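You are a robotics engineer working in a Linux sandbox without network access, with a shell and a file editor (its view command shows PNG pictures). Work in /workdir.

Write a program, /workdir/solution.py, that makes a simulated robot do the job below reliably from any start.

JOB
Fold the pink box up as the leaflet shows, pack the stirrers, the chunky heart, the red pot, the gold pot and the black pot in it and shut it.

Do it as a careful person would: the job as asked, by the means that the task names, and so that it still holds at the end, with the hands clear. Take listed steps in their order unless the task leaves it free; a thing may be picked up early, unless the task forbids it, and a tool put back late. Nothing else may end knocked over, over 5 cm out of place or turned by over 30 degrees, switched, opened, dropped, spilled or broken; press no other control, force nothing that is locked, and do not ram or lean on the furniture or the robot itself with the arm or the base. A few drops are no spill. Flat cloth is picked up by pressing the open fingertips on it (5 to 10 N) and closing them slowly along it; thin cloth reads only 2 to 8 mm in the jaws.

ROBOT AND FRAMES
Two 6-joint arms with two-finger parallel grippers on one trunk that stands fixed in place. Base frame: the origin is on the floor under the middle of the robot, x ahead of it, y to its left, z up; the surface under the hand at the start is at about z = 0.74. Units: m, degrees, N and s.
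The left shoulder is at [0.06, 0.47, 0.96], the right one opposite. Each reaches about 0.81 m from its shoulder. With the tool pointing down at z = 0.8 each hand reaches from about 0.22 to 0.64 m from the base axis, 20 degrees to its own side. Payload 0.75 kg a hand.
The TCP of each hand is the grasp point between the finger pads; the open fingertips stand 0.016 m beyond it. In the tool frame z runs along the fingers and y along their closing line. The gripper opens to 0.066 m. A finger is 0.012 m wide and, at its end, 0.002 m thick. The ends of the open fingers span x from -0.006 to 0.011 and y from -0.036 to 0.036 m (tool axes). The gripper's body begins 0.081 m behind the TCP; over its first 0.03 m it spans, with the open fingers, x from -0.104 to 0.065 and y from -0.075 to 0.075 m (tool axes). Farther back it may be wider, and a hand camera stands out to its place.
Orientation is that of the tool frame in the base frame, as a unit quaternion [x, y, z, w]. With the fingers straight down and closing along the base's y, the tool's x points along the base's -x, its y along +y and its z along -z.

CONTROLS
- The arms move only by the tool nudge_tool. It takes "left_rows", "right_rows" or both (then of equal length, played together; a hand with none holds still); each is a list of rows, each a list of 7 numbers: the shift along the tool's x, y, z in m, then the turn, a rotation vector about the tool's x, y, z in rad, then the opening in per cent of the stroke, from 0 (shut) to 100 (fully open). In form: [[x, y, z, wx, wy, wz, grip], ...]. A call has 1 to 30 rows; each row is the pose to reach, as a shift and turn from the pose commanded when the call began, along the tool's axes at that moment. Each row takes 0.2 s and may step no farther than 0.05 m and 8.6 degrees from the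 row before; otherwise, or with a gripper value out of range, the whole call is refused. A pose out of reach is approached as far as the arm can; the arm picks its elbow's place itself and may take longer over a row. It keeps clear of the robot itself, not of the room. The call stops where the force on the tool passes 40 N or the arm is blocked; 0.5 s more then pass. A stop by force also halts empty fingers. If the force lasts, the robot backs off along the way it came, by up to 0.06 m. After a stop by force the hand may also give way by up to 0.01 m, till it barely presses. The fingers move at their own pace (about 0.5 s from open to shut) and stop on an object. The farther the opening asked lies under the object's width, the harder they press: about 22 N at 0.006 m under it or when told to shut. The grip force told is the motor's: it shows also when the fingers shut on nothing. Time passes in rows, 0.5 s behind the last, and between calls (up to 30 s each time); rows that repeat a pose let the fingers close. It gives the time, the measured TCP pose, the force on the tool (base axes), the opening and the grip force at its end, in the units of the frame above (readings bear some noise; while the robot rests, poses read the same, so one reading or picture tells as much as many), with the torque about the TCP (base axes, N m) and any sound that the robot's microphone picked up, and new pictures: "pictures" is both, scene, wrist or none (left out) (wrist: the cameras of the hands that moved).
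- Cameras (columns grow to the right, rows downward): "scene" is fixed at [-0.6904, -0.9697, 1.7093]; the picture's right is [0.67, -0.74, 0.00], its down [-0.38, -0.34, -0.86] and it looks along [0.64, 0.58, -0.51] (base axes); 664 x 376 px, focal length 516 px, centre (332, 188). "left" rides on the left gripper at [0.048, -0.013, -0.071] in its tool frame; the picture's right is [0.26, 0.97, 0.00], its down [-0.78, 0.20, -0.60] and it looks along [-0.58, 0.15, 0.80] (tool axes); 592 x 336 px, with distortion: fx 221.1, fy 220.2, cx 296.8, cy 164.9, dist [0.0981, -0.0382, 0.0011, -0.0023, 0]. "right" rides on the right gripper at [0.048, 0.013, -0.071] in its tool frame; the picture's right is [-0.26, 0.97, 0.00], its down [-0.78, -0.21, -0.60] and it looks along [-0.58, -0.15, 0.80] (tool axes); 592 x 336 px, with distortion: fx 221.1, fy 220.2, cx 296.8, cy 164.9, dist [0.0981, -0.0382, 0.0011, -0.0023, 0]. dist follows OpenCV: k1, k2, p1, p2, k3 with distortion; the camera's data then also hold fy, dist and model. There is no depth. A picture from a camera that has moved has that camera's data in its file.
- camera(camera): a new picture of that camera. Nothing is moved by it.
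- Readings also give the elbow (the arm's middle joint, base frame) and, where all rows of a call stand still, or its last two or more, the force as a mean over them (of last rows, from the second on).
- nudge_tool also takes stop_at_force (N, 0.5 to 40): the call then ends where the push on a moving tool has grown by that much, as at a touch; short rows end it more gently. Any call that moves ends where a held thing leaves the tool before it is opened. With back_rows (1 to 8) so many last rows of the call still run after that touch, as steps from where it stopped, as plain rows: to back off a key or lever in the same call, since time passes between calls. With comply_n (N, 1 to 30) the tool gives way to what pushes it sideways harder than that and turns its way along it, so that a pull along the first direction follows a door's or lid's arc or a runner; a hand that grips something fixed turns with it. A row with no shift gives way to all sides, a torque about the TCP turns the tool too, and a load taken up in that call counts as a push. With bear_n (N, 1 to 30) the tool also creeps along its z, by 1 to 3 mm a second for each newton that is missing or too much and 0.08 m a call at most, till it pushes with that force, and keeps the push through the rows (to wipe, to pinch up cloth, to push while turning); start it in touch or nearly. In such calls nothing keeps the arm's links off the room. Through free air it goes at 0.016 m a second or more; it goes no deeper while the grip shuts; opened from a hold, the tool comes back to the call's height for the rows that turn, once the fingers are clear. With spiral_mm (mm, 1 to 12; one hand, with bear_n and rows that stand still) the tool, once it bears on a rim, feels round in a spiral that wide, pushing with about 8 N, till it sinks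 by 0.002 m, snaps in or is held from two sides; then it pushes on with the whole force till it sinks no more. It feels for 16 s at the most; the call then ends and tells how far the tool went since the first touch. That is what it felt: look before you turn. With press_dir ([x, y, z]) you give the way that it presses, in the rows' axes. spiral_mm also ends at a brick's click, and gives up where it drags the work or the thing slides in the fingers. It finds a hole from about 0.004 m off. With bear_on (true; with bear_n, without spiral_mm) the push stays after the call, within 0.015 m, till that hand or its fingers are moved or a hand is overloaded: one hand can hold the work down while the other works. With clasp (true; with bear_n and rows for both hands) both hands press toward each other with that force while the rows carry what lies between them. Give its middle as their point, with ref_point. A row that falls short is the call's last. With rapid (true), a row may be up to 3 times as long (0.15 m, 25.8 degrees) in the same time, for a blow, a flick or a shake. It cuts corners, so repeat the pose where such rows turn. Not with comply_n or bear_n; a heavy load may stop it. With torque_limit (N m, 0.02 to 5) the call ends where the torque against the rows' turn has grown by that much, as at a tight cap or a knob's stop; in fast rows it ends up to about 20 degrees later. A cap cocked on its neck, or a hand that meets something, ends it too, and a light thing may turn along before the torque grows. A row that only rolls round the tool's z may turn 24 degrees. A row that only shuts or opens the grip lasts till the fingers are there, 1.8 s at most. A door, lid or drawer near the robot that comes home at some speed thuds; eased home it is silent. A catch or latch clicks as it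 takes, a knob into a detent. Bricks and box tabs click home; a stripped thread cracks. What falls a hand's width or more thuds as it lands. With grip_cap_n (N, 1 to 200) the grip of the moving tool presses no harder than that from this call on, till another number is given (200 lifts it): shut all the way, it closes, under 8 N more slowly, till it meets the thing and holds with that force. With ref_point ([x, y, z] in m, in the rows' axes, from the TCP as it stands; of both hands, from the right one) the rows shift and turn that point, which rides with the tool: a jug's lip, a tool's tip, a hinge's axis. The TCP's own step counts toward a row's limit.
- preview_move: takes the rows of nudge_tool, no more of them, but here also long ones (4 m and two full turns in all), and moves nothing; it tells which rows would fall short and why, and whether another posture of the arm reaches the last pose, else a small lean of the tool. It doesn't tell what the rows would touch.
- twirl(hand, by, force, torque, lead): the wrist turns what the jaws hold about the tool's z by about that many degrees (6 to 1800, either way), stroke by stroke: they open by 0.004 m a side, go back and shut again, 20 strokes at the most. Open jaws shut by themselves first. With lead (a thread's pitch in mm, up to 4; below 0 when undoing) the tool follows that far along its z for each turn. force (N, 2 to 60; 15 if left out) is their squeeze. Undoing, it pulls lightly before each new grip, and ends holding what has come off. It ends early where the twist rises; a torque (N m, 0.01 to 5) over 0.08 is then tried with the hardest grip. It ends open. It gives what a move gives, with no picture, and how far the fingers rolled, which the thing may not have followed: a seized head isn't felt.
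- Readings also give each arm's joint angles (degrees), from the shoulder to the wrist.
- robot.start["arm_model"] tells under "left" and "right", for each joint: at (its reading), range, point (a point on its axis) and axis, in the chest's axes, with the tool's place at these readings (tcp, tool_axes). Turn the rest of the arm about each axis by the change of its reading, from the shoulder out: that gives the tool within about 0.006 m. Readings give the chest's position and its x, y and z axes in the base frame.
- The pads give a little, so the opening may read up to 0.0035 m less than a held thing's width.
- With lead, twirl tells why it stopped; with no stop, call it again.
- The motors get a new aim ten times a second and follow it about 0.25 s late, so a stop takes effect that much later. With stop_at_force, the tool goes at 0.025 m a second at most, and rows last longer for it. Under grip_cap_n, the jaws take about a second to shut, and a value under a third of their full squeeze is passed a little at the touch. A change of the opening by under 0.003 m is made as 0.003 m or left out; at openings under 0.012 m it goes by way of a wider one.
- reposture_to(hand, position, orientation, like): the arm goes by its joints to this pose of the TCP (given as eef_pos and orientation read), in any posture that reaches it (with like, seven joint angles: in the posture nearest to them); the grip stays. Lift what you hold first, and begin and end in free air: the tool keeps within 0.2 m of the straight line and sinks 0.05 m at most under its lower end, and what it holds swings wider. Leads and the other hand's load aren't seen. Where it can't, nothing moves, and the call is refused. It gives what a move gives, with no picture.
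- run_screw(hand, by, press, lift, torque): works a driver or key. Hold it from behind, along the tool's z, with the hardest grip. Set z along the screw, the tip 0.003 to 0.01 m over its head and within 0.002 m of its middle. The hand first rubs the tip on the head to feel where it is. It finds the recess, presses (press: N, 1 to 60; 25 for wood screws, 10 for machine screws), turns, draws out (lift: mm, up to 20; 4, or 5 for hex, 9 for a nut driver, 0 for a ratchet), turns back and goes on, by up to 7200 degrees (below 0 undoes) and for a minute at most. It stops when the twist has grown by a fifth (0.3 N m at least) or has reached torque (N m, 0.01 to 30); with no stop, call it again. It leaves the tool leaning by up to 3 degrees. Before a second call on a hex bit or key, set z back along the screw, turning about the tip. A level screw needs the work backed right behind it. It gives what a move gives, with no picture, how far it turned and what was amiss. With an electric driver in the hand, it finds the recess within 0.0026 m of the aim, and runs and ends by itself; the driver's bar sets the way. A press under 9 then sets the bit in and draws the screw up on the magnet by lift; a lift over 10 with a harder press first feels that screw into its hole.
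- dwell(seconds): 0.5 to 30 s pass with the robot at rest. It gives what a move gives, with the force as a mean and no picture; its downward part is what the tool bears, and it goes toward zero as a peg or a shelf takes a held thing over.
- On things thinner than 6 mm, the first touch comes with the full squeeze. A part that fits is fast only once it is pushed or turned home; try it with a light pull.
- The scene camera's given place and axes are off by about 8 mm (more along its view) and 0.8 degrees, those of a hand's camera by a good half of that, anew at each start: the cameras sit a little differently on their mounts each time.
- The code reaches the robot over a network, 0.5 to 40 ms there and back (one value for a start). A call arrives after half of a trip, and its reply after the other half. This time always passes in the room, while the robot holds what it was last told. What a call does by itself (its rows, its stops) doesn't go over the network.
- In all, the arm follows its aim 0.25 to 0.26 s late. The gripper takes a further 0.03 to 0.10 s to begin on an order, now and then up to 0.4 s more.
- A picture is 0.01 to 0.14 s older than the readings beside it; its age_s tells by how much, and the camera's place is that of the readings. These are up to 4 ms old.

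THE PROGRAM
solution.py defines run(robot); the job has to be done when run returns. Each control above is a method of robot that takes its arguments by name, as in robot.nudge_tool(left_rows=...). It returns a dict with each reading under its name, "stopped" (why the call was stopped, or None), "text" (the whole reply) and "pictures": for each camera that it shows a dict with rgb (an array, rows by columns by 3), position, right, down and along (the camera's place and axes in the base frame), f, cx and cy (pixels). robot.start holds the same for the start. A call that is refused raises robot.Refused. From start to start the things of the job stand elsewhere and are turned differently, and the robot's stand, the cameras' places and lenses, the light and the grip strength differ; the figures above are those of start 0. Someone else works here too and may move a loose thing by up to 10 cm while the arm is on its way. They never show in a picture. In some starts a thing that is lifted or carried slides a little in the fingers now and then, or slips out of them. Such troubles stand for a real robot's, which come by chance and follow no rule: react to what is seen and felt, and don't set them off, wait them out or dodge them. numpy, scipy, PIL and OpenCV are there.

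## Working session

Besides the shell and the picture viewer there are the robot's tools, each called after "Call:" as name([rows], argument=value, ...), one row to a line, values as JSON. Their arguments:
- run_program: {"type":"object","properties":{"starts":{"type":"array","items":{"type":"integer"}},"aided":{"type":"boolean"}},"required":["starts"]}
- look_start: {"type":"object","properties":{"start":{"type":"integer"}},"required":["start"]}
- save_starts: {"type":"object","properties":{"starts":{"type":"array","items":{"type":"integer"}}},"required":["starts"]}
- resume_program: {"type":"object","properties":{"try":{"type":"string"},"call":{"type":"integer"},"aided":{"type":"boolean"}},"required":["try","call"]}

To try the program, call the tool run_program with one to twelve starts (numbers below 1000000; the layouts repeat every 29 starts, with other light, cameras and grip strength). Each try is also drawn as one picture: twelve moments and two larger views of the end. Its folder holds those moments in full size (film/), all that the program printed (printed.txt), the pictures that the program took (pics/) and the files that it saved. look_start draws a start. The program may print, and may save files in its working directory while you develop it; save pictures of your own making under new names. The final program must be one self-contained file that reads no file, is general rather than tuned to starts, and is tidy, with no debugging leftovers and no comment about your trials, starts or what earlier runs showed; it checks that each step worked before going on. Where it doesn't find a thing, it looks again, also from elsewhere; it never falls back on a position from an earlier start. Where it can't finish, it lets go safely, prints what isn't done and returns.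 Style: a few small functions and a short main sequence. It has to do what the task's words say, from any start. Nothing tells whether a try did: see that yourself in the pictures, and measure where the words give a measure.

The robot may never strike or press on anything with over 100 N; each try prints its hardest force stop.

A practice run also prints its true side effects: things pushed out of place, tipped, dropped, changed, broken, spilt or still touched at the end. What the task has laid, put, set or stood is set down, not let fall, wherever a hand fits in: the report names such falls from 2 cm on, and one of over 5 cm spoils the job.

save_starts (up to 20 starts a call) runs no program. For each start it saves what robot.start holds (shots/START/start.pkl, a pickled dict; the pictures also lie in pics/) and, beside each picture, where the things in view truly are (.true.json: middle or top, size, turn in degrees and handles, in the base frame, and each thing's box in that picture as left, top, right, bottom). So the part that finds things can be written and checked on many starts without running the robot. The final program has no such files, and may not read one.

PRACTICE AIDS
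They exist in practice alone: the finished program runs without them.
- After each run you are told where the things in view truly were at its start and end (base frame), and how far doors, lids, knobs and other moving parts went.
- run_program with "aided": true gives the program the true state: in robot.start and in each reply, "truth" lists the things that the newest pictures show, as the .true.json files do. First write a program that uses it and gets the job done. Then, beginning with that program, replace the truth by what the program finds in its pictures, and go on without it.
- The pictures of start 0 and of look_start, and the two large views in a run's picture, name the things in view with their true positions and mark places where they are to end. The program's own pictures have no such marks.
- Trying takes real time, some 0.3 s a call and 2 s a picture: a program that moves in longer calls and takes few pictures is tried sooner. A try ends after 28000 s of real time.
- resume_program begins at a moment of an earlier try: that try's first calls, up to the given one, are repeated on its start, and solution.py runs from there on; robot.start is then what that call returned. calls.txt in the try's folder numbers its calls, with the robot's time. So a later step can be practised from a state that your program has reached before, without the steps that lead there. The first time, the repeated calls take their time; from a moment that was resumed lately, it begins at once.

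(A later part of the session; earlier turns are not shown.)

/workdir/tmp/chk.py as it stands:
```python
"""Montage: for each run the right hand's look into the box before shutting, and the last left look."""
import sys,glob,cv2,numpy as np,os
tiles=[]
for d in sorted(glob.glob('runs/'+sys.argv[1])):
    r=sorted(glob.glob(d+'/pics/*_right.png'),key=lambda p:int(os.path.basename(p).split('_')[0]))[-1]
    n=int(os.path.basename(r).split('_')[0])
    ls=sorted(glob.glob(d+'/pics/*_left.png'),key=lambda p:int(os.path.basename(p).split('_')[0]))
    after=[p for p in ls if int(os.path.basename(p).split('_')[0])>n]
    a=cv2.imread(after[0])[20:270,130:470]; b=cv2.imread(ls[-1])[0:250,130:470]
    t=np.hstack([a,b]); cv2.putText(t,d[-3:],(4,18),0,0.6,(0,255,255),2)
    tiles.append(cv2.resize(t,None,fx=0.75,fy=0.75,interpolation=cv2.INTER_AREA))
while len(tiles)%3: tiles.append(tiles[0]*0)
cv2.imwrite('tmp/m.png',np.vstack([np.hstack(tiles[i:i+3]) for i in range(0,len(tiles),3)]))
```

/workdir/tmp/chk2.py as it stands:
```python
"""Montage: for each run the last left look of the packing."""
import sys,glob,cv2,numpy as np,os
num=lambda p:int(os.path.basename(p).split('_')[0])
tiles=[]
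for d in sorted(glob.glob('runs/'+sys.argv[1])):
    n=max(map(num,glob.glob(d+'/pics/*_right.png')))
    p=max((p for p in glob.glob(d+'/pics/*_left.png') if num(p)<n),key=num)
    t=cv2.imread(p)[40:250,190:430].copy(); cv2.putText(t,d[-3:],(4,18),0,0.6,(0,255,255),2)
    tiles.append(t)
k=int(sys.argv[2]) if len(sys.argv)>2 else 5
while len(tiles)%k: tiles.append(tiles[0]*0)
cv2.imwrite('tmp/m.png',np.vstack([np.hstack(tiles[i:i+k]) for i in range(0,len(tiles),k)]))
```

```bash
cd /workdir && wc -c runs/142_*/printed.txt | tail -13; python3 tmp/chk2.py '142_*' 4 && cp tmp/m.png tmp/m_contents142.png; python3 tmp/chk.py '142_*' && cp tmp/m.png tmp/m_lid142.png; cmp solution.py tmp/final_141.py && echo same
```

```text
0 runs/142_start100232/printed.txt
0 runs/142_start108933/printed.txt
0 runs/142_start117634/printed.txt
0 runs/142_start126335/printed.txt
0 runs/142_start135036/printed.txt
0 runs/142_start143737/printed.txt
0 runs/142_start152438/printed.txt
0 runs/142_start161139/printed.txt
0 runs/142_start169840/printed.txt
0 runs/142_start74129/printed.txt
0 runs/142_start82830/printed.txt
0 runs/142_start91531/printed.txt
0 total
same
```

View /workdir/tmp/m_contents142.png

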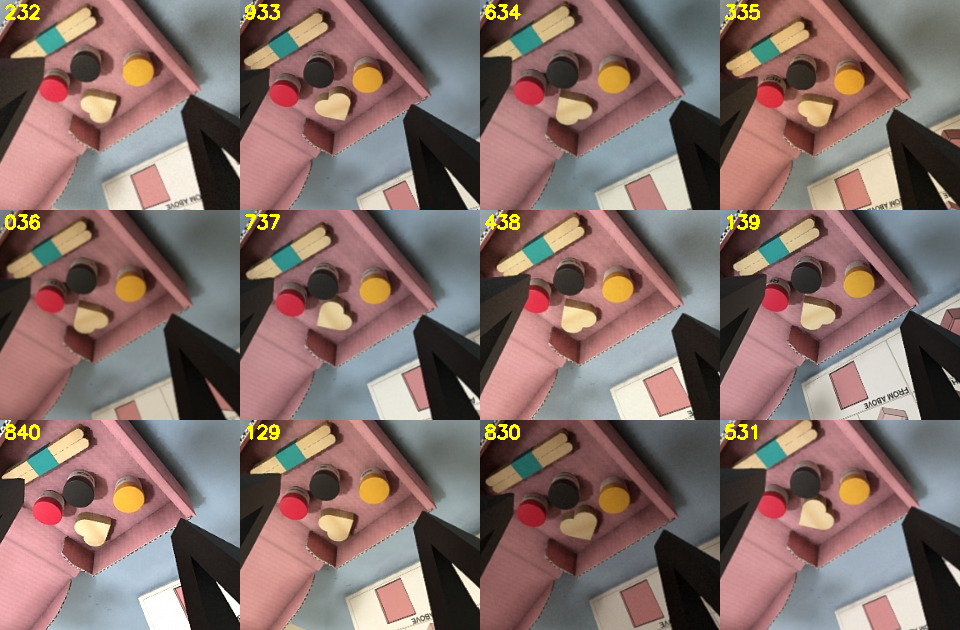

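View /workdir/tmp/m_lid142.png

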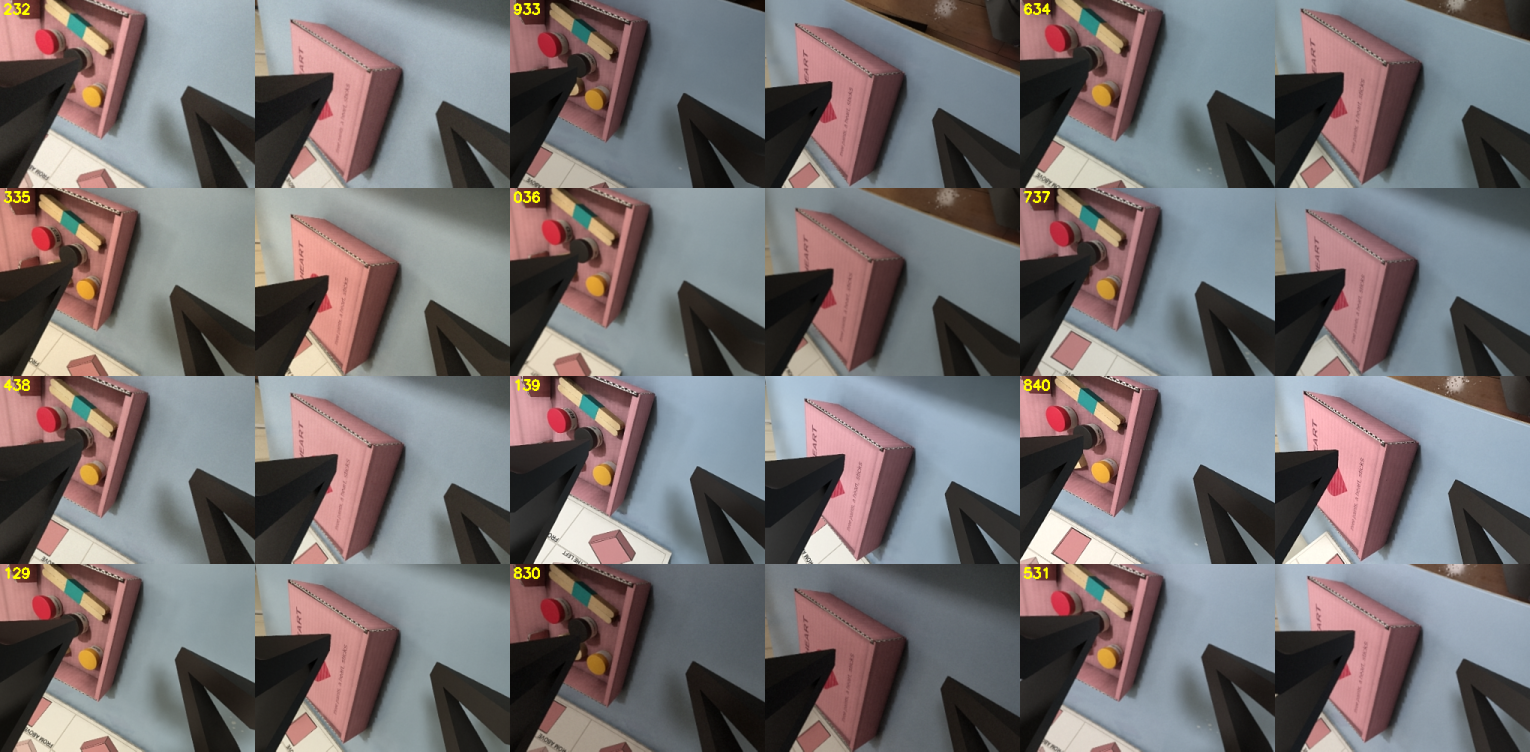

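View /workdir/runs/142_start152438/film.png

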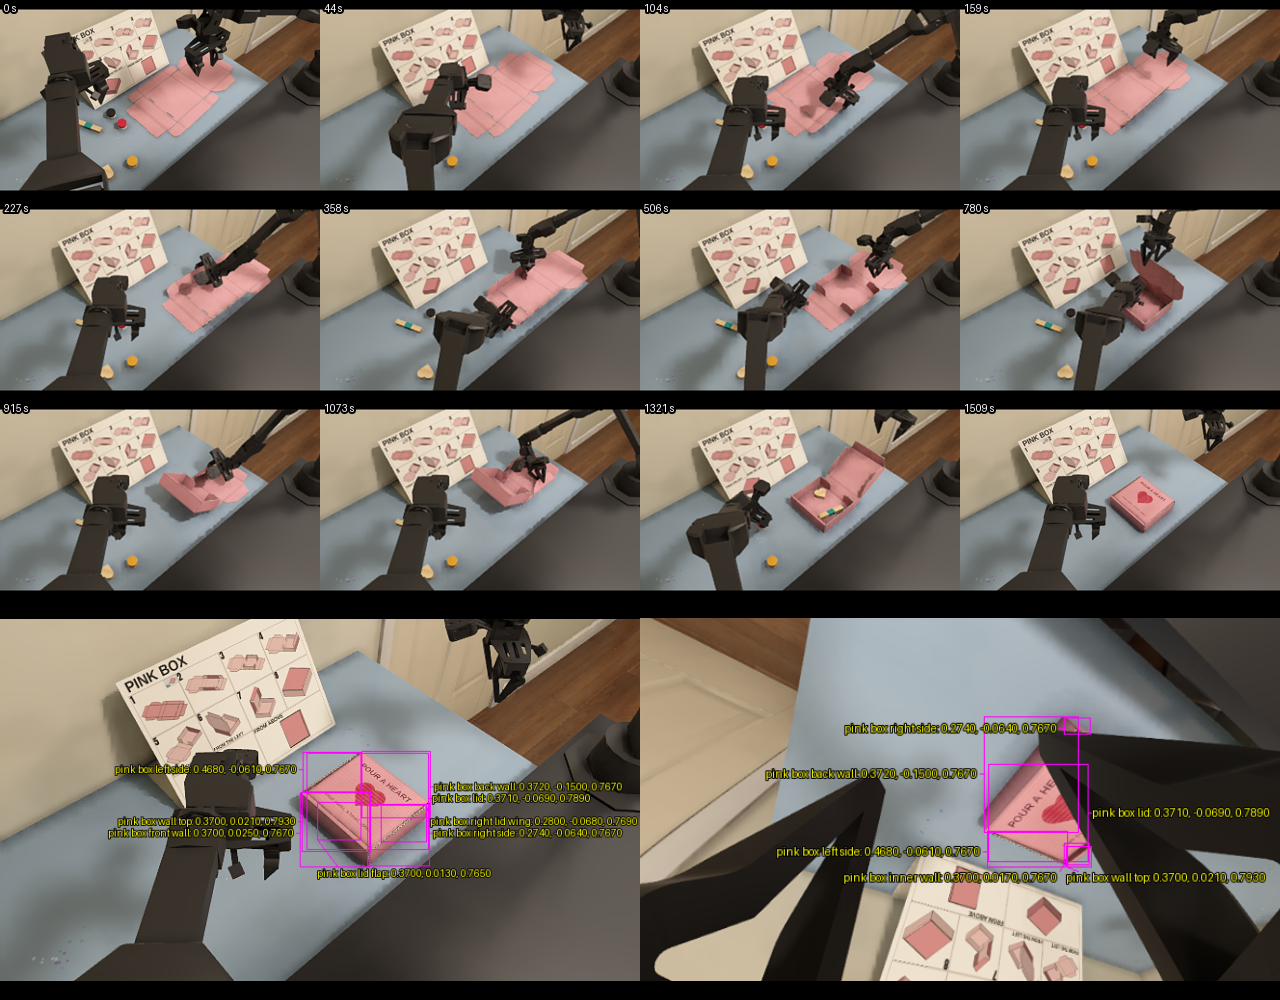

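```bash
cd /workdir && ls runs/142_start161139/film; python3 - <<'E'
import glob,cv2,numpy as np
for d in sorted(glob.glob('runs/141_*')+glob.glob('runs/142_*')):
    fs=sorted(glob.glob(d+'/film/*'))
    ims=[cv2.imread(f,0) for f in fs]
    ims=[(f,i) for f,i in zip(fs,ims) if i.shape==ims[0].shape]
    a=ims[0][1]; ac=cv2.imread(ims[0][0])
    hsv=cv2.cvtColor(ac,cv2.COLOR_BGR2HSV)
    sift=cv2.SIFT_create(); 
    m=np.zeros_like(a); h,w=a.shape; m[:int(h*.55),int(w*.15):int(w*.58)]=255
    ka,da=sift.detectAndCompute(a,m); out=[]
    for f,b in ims[1:]:
        kb,db=sift.detectAndCompute(b,m)
        mm=[x for x,y in cv2.BFMatcher().knnMatch(da,db,k=2) if x.distance<.7*y.distance]
        v=np.array([np.subtract(kb[x.trainIdx].pt,ka[x.queryIdx].pt) for x in mm]); v=v[np.linalg.norm(v,axis=1)<25]
        out.append(np.linalg.norm(np.median(v,0)) if len(v)>5 else np.nan)
    print(d[5:],a.shape,np.round(out,1))
E
```

```text
00_0s.png
01_58s.png
02_96s.png
03_157s.png
04_223s.png
05_344s.png
06_480s.png
07_707s.png
08_831s.png
09_1033s.png
10_1209s.png
11_1465s.png
141_start13222 (400, 640) [nan 0.3 0.3 0.7 0.5 0.2 0.4 0.7 0.3 nan 0. ]
141_start21923 (400, 640) [0.1 0.9 0.4 0.1 0.8 0.1 0.  0.6 0.3 0.1 0. ]
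141_start30624 (400, 640) [0.4 0.3 0.5 0.4 0.2 0.4 0.2 0.4 0.3 0.3 0. ]
141_start39325 (400, 640) [0.1 0.1 0.1 0.1 0.1 0.1 0.1 0.1 0.1 0.1 0. ]
141_start4521 (400, 640) [1.4 1.7 1.7 1.4 1.2 8.3 1.8 1.5 1.7 0.5 0.3]
141_start48026 (400, 640) [0.1 0.1 0.1 0.1 0.1 0.1 0.1 0.1 0.1 0.1 0. ]
141_start56727 (400, 640) [0.7 0.9 1.6 3.  2.8 0.2 2.  0.6 0.4 0.5 0.2]
141_start65428 (400, 640) [0.6 0.2 0.5 0.2 0.3 0.5 0.3 0.4 0.3 nan 0.1]
141_start899021 (400, 640) [0.2 0.2 0.3 0.2 0.2 0.2 0.3 0.3 0.1 0.2 0. ]
141_start928022 (400, 640) [0.8 0.6 0.  0.7 nan 0.7 nan 0.2 0.3 0.2 0. ]
141_start957023 (400, 640) [0.1 0.2 0.1 0.2 0.1 0.2 0.  0.1 0.2 0.1 0. ]
141_start986024 (400, 640) [0.7 nan nan nan nan nan nan nan nan nan 0. ]
142_start100232 (400, 640) [0.1 0.1 0.1 0.2 0.1 0.2 0.1 0.1 0.1 0.1 0. ]
142_start108933 (400, 640) [0.4 0.  3.6 4.1 4.2 4.  4.2 4.1 4.2 4.1 4.1]
142_start117634 (400, 640) [nan 0.4 0.1 0.8 2.9 0.3 0.4 0.1 0.7 0.8 0.1]
142_start126335 (400, 640) [1.  1.  0.7 0.8 0.7 0.9 0.9 0.6 0.2 1.2 0. ]
142_start135036 (400, 640) [0.1 0.1 0.1 0.3 0.3 0.3 0.3 0.3 0.3 0.3 0.2]
142_start143737 (400, 640) [0.3 0.3 0.3 0.2 0.2 0.1 0.2 0.2 0.3 0.1 0. ]
142_start152438 (400, 640) [0.1 0.1 2.5 2.8 3.  2.8 2.8 2.9 2.9 2.9 2.8]
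142_start161139 (400, 640) [0.2 0.1 0.2 0.2 4.  3.5 3.6 3.7 3.9 3.6 3.8]
142_start169840 (400, 640) [0.2 0.3 0.2 0.3 0.2 0.  0.2 0.2 0.5 0.2 0. ]
142_start74129 (400, 640) [0.  0.  2.1 3.6 4.1 3.8 3.6 3.7 3.6 4.3 3.7]
142_start82830 (400, 640) [0.5 2.3 3.  2.7 2.8 nan nan 1.9 2.  nan 3.1]
142_start91531 (400, 640) [nan nan nan nan nan nan 2.7 nan 2.8 nan 0. ]
```

View /workdir/runs/142_start161139/film.png

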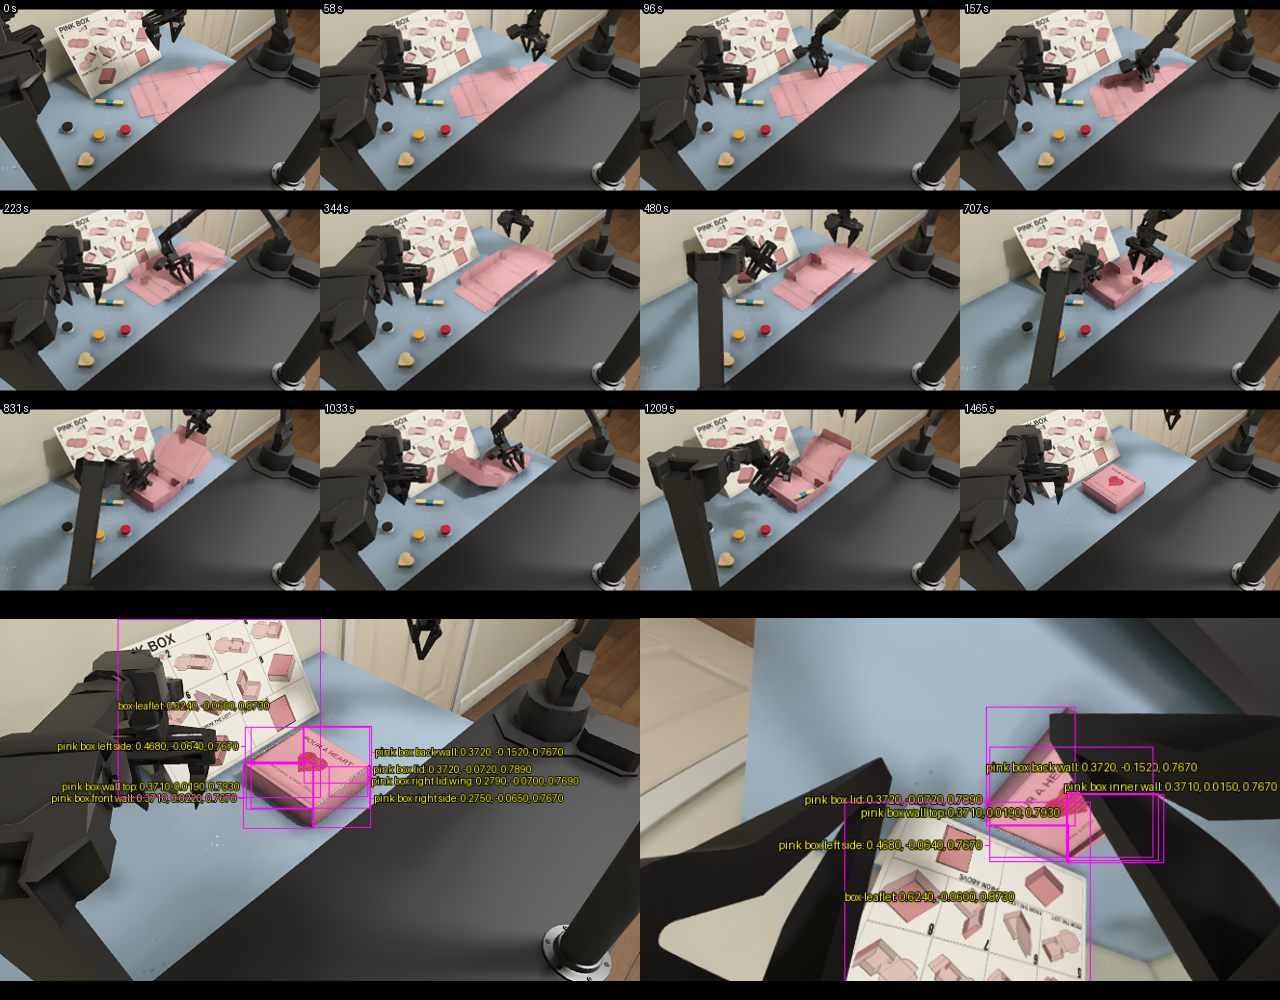

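```bash
cd /workdir; cat b3.sh; ls v3; grep -n "^def \|^class \|^[A-Z_, ]* = " solution.py | sed -n 60,260p
```

```text
#!/bin/bash
# usage: b3.sh final | [EXP=file] b3.sh [until-step|-] [RUN(078s20) step]
cd /workdir
if [ "$1" = final ]; then cat v3/[1-5]_*.py | grep -v '# DEV$' > solution.py; python3 -m py_compile solution.py; cp solution.py tmp/final_$(date +%d%H%M).py; exit; fi
R=""; if [ -n "$2" ]; then R=/workdir/runs/${2/s/_start}; fi
{ cat v3/[1-5]_*.py v3/devrun.py; [ -n "$EXP" ] && cat v3/$EXP.py; echo "UNTIL='$1'"; if [ -n "$R" ]; then echo "RESUME='$R/state_$3.pkl'"; grep "SNAP $3" $R/log.txt >&2; else echo "RESUME=None"; fi; } > solution.py
python3 -m py_compile solution.py
1_arms.py
2_see.py
3_fold.py
4_pack.py
5_shut.py
dev.py
devrun.py
e_drop.py
e_end.py
e_far.py
e_miss.py
e_near.py
e_peek.py
e_prev.py
e_text.py
e_wing.py
xtuck.py
xweak.py
456:class Panel:
471:        R = rotmat(np.radians(degrees) * np.cross(self.outward, Z))
475:def cell_of(pts):
480:def blank_map():
488:PANELS = {name: Panel(*entry) for name, entry in design().items()}
489:BLANK = blank_map()
490:EDGE_OWNER = np.concatenate([[i] * len(panel.points) for i, panel in enumerate(PANELS.values())])
491:EDGE_POINTS = np.vstack([panel.points for panel in PANELS.values()])
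492:EDGE_ALONG = np.vstack([panel.along for panel in PANELS.values()])
493:EDGE_NORMALS = np.vstack([panel.normals for panel in PANELS.values()])
494:EDGE_IS_CUT = BLANK[cell_of(EDGE_POINTS + 0.0015 * EDGE_NORMALS)] < 0
495:IN_DOUBLE_WALL = np.array([name.endswith("front ear") for name in PANELS])
498:def tray(angles):
503:def frames(angles):
511:def turned(Ts, vectors):
515:def placed(Ts, pts):
519:def surface(angles, spacing):
527:def first_hit(Ts, eye, targets):
538:def visible_edges(Ts, eye, pixel):
560:FINGER = np.array([(-1, 0, 16), (9, 0, 16), (9, 2, 16), (-1, 2, 16), (18, 20, -24),
562:CAMERA_SPREAD = np.array([0.008, 0.008, 0.008, 0.002, 0.002, 0.002])
563:PINK, BRIGHT_PINK = np.array([1.36, 1.0, 1.0]), 66
566:def project(pic, pts):
578:def sample(image, xy):
583:class View:
623:def cross_lines(view, T, pts, along, across, reach):
633:def peaks(strength, weight, xy):
642:class Match:
672:class Fit:
701:def search(view, near, angles, span):
718:            T = slid(near, [0, 0, yaw])
725:def best(options):
732:FINGER_LINES = np.array([[(-0.8, 32.9, 16), (8.9, 32.9, 15.9)], [(-14.6, 36.5, -24), (-0.8, 32.9, 16)],
734:FINGER_POINTS, FINGER_ALONG = along_lines([*FINGER_LINES, *(FINGER_LINES * [1, -1, 1])], 0.0018)
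735:ARM_SPREAD = np.r_[np.radians([1, 1, 1, 3, 3, 3, 1, 0.7, 0.5, 0.4, 0.4, 0.4]), [0.004] * 3]
737:SIGHTS = [("right", (0, 0), 0, -8, 0, 0.32), ("right", (0, 0.2), -25, -12, 0, 0.25),
745:class Fingers:
752:            T = view.arm.mount @ twist(self.offset)
766:def adjust(rig, place, matches, fingers):
781:def viewpoint(arm, target, yaw, pitch, roll, distance):
783:    R = down(yaw, pitch, roll)
787:def balance_colours(view):
797:def sight_blank(rig, place, fingers):
802:        T = viewpoint(arm, apply(place, [*spot, 0]), *how)
819:def calibrate(rig):
840:def best_fit(view, states, guesses):
846:class Box:
879:def either(name, angles):
883:def above(x, y, height, closing=X, lean=0):
888:CREASE_VIEWS = {"right side": above(0.04, 0.15, 0.12), "left side": above(-0.04, 0.15, 0.12),
891:TRAY_VIEW = above(0.05, 0.1, 0.15)
892:FRONT_VIEW = above(0.08, -0.14, 0.15, -Y, 25)
893:LID_VIEW = above(0.05, 0.27, 0.24, X, -5)
894:FLAP_VIEW = above(0.11, -0.15, 0.1, -Y, 45)
895:TUCK_VIEW = above(0.12, -0.09, 0.12, -Y, 8)
901:STANCES = {"right side": [(0.0965, 0), (0.0965, 0.04), (0.0965, 0.07)], "left side": [(-0.0965, 0.04), (-0.0965, 0.07)],
906:class Straddle:
998:def crease(rig, box, name, goal, top):
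1016:def handiest_wall(box):
1021:def slide_box(rig, box, x, y, tipped=False):
1050:def put_back(rig, box, x, y):
1057:def pin(rig, arm, frame, spot, toward, lean):
1068:def unpin(rig, arm):
1076:EAR_PLACE, ROLL_PLACE, PACK_PLACE = (0.36, -0.2), (0.386, -0.075), (0.372, -0.07)
1079:def raise_sides(rig, box):
1091:def swing_ear(rig, frame, s, t, leaning, rest, top=148):
1109:def fold_ear(rig, box, s, t):
1125:def fold_ears(rig, box):
1131:def lift_front(rig, frame):
1143:def raise_front(rig, box):
1157:def hold_near_wall(rig, frame):
1166:def astride_front(frame, inward, height, lean, gap):
1172:def roll_over(rig, frame, hooked):
1203:def seat_tabs(rig, pinch, top):
1214:def press_tabs(rig, frame):
1241:def roll_inner_wall(rig, box):
1265:def on_lid(back, lid, along, out=0.0, flap=None):
1272:def lift_lid(rig, frame):
1291:def raise_back(rig, box):
1307:def crease_lid(rig, box):
1324:def arc(x, y, radius, start, end):
1328:class Thing:
1354:def pot(colour, berth):
1359:THINGS = [Thing("stirrers", ["wood", "teal"], mirrored([(56.5, -10), (56.5, 10)]), (0, 17), 180, 20,
1367:def coloured(view, colours, vivid):
1381:def in_range(pts):
1386:def fit_footprint(view, thing, near, span, vivid):
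1404:def locate(view, thing, near, span, shades=(1,)):
1412:CARRY = 0.07
1413:STAND_EDGE = np.array([0.17, 0.833])
1414:HANDY_SPOT = np.array([0.43, 0.27, TABLE])
1416:LOOKOUTS = [(0.38, 0.17), (0.53, 0.2), (0.37, 0.33), (0.33, 0.04), (0.5, 0.06),
1420:def lookout(arm, x, y, turn):
1427:def seek(rig, thing, places):
1449:def hand_cloud(gap):
1459:def gets_to(arm, T, gap):
1472:def gets_on(arm, start, T, gap):
1477:def grasp_at(thing, lean, spot, azimuth, roll=0.0):
1484:def room(obstacles, poses, cloud):
1489:def grip_options(arm, obstacles, thing, place, lean):
1501:def put_options(arm, obstacles, box, thing, grip, lean):
1516:def detour(arm, obstacles, thing, place):
1531:def plan(arm, box, thing, places):
1547:def look_again(rig, thing, place, trusted):
1557:def pick(rig, thing, place, grip, trusted):
1578:def put_in(rig, thing, grip, put):
1588:def is_packed(box, thing, place, slack):
1594:def pack_one(rig, box, thing, places):
1608:def pack_things(rig, box):
1621:LID_PATH = [(55, 0, 0.14, 58), (75, 3, 0.13, 52), (88, 12, 0.125, 50), (89, 20, 0.113, 48), (89, 30, 0.1, 47),
1624:TUCK_PATH = [(62, 103, 0.032, 33), (66, 112, 0.032, 32), (70, 114, 0.032, 30), (75, 114, 0.03, 28), (81, 110, 0.023, 26)]
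1627:def behind_lid(frame, back, lid, along, lean, out=0.002):
1632:def before_box(frame, y, z):
1637:def lid_states(*states):
1641:def lid_slope(box):
1646:def lower_lid(rig, box, frame):
1663:def tuck_flap(rig, box, frame, front, more):
1684:def flap_is_in(box):
1689:def get_flap_in(rig, box, frame):
1704:def press_lid(rig, box):
1714:def stays_shut(rig, box, frame):
1725:def shut_lid(rig, box):
1744:STEPS = [raise_sides, fold_ears, raise_front, roll_inner_wall, raise_back, crease_lid, pack_things, shut_lid]
1747:def let_go(rig):
1758:def carry_out(step, rig, box):
1767:def run(robot):
```

```bash
cd /workdir && for s in 108933 152438 74129 82830 161139; do ls runs/142_start$s/film | tr '\n' ' '; echo; done; python3 - <<'E'
import cv2,glob,numpy as np
rows=[]
for s,ks in (('108933',(2,3,4)),('152438',(2,3,4)),('74129',(2,3,4)),('82830',(1,2,3))):
    fs=sorted(glob.glob(f'runs/142_start{s}/film/*'))
    r=[]
    for k in ks:
        im=cv2.imread(fs[k])[:260,60:560].copy(); cv2.putText(im,s+' '+fs[k].split('/')[-1],(4,16),0,.5,(0,255,255),1); r.append(im)
    rows.append(np.hstack(r))
cv2.imwrite('tmp/leaf1.png',np.vstack(rows))
E
```

```text
00_0s.png 01_46s.png 02_103s.png 03_159s.png 04_228s.png 05_321s.png 06_502s.png 07_693s.png 08_863s.png 09_1011s.png 10_1247s.png 11_1397s.png 
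00_0s.png 01_44s.png 02_104s.png 03_159s.png 04_227s.png 05_358s.png 06_506s.png 07_780s.png 08_915s.png 09_1073s.png 10_1321s.png 11_1509s.png 
00_0s.png 01_58s.png 02_105s.png 03_165s.png 04_231s.png 05_362s.png 06_499s.png 07_721s.png 08_843s.png 09_1040s.png 10_1218s.png 11_1476s.png 
00_0s.png 01_45s.png 02_102s.png 03_155s.png 04_224s.png 05_357s.png 06_498s.png 07_758s.png 08_889s.png 09_1038s.png 10_1282s.png 11_1486s.png 
00_0s.png 01_58s.png 02_96s.png 03_157s.png 04_223s.png 05_344s.png 06_480s.png 07_707s.png 08_831s.png 09_1033s.png 10_1209s.png 11_1465s.png 
```

View /workdir/tmp/leaf1.png

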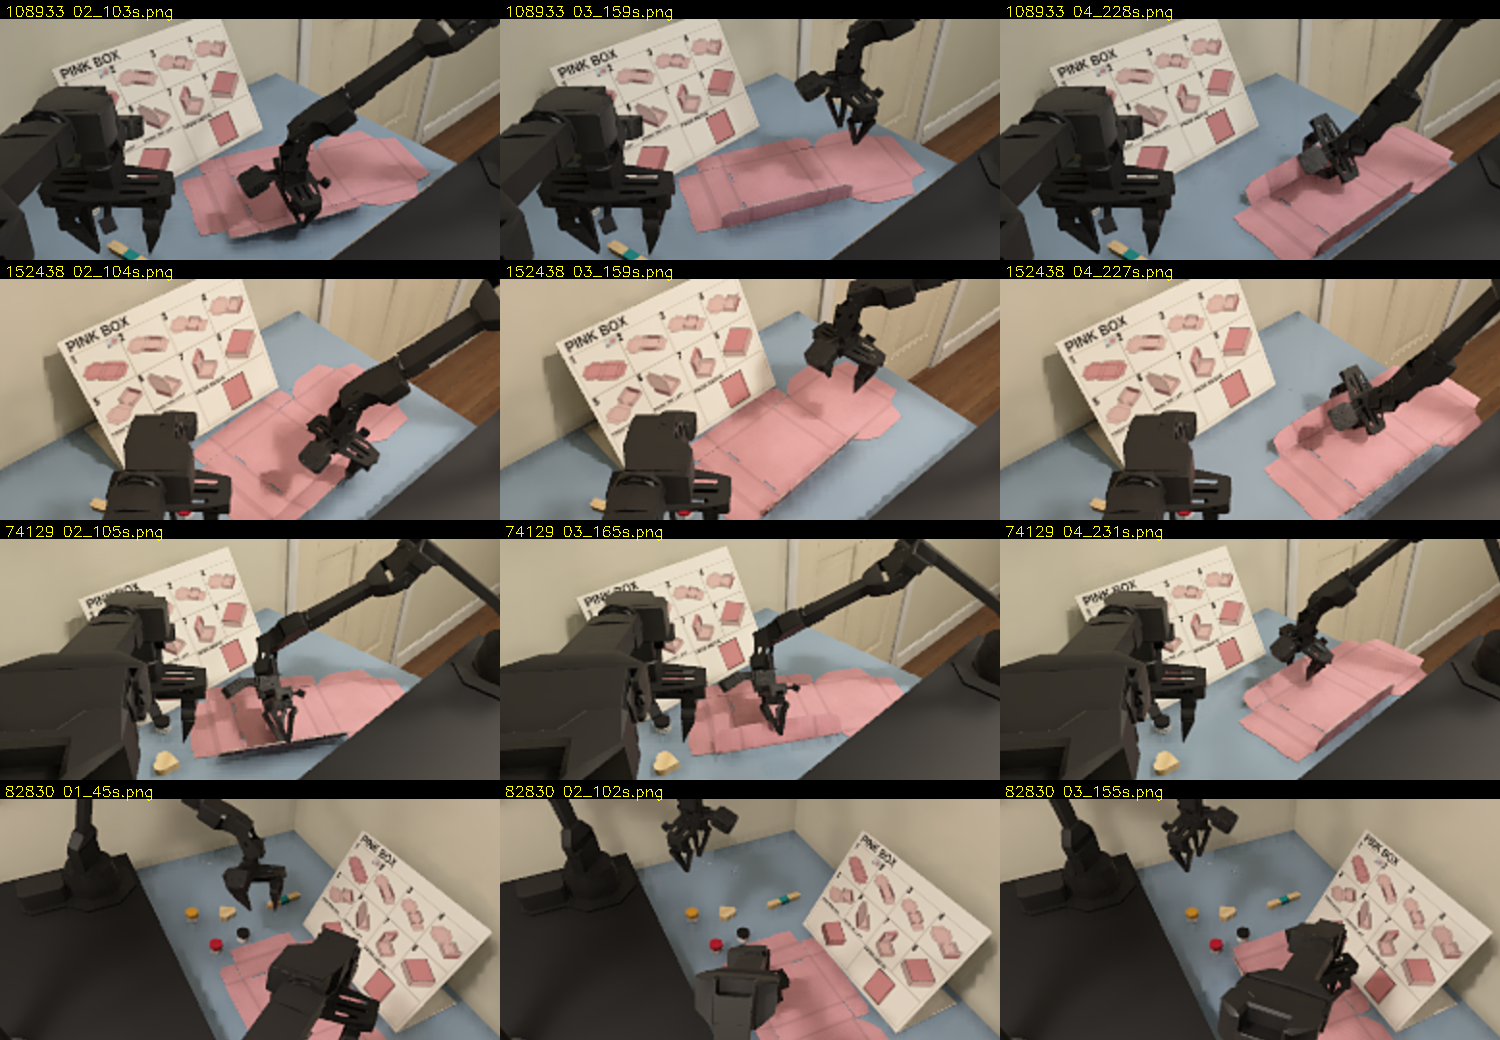

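```bash
cd /workdir && python3 - <<'E'
import glob,cv2,numpy as np
res=[]
sift=cv2.SIFT_create(contrastThreshold=0.02)
for n in (100,101,106,117,118,119,126,127,133,141,142):
  for d in sorted(glob.glob(f'runs/{n}_*')):
    fs=sorted(glob.glob(d+'/film/*'))
    if len(fs)<12: continue
    ac=cv2.imread(fs[0]); bc=cv2.imread(fs[11])
    def feats(c):
        hsv=cv2.cvtColor(c,cv2.COLOR_BGR2HSV); m=((hsv[...,2]>150)&(hsv[...,1]<70)).astype(np.uint8)
        m=cv2.morphologyEx(m,cv2.MORPH_CLOSE,np.ones((21,21),np.uint8))
        g=cv2.resize(cv2.cvtColor(c,cv2.COLOR_BGR2GRAY),None,fx=2,fy=2,interpolation=cv2.INTER_CUBIC)
        return sift.detectAndCompute(g,cv2.resize(m*255,None,fx=2,fy=2))
    ka,da=feats(ac); kb,db=feats(bc)
    mm=[x for x,y in cv2.BFMatcher().knnMatch(da,db,k=2) if x.distance<.7*y.distance]
    v=np.array([np.subtract(kb[x.trainIdx].pt,ka[x.queryIdx].pt) for x in mm])/2
    r=np.linalg.norm(v,axis=1); v=v[r<30]; r=r[r<30]
    moved=r[r>1.0]
    res.append((np.median(moved) if len(moved)>max(12,.2*len(r)) else 0,len(moved),len(r),d[5:]))
res.sort(reverse=True)
print(len(res))
for x in res[:32]: print(round(float(x[0]),1),*x[1:])
print([x[3] for x in res if x[0]>0 and x[3][:3] in('141','142')])
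E
```

```text
121
14.1 160 460 106_start184
7.1 272 288 126_start208
5.3 194 266 126_start212
4.8 306 339 106_start180
4.6 357 435 133_start551009
4.2 194 221 142_start108933
4.2 231 417 101_start173
4.0 241 330 117_start67
3.8 210 317 142_start161139
3.8 231 315 106_start183
3.7 196 295 142_start74129
3.1 302 327 142_start82830
3.1 288 381 119_start202
2.8 308 337 142_start152438
2.7 176 354 118_start188
2.7 242 313 106_start176
2.6 195 298 106_start179
2.6 412 446 106_start177
2.5 158 250 127_start231
2.5 336 384 119_start203
2.4 336 396 117_start72
2.4 382 435 100_start159
2.3 229 270 119_start206
2.2 254 382 126_start217
2.1 151 227 126_start209
2.0 152 283 133_start696014
2.0 342 415 126_start218
1.9 154 357 100_start160
1.8 128 594 141_start21923
1.7 212 444 133_start638012
1.5 132 510 141_start30624
1.5 141 409 117_start70
['142_start108933', '142_start161139', '142_start74129', '142_start82830', '142_start152438', '141_start21923', '141_start30624', '141_start56727']
```

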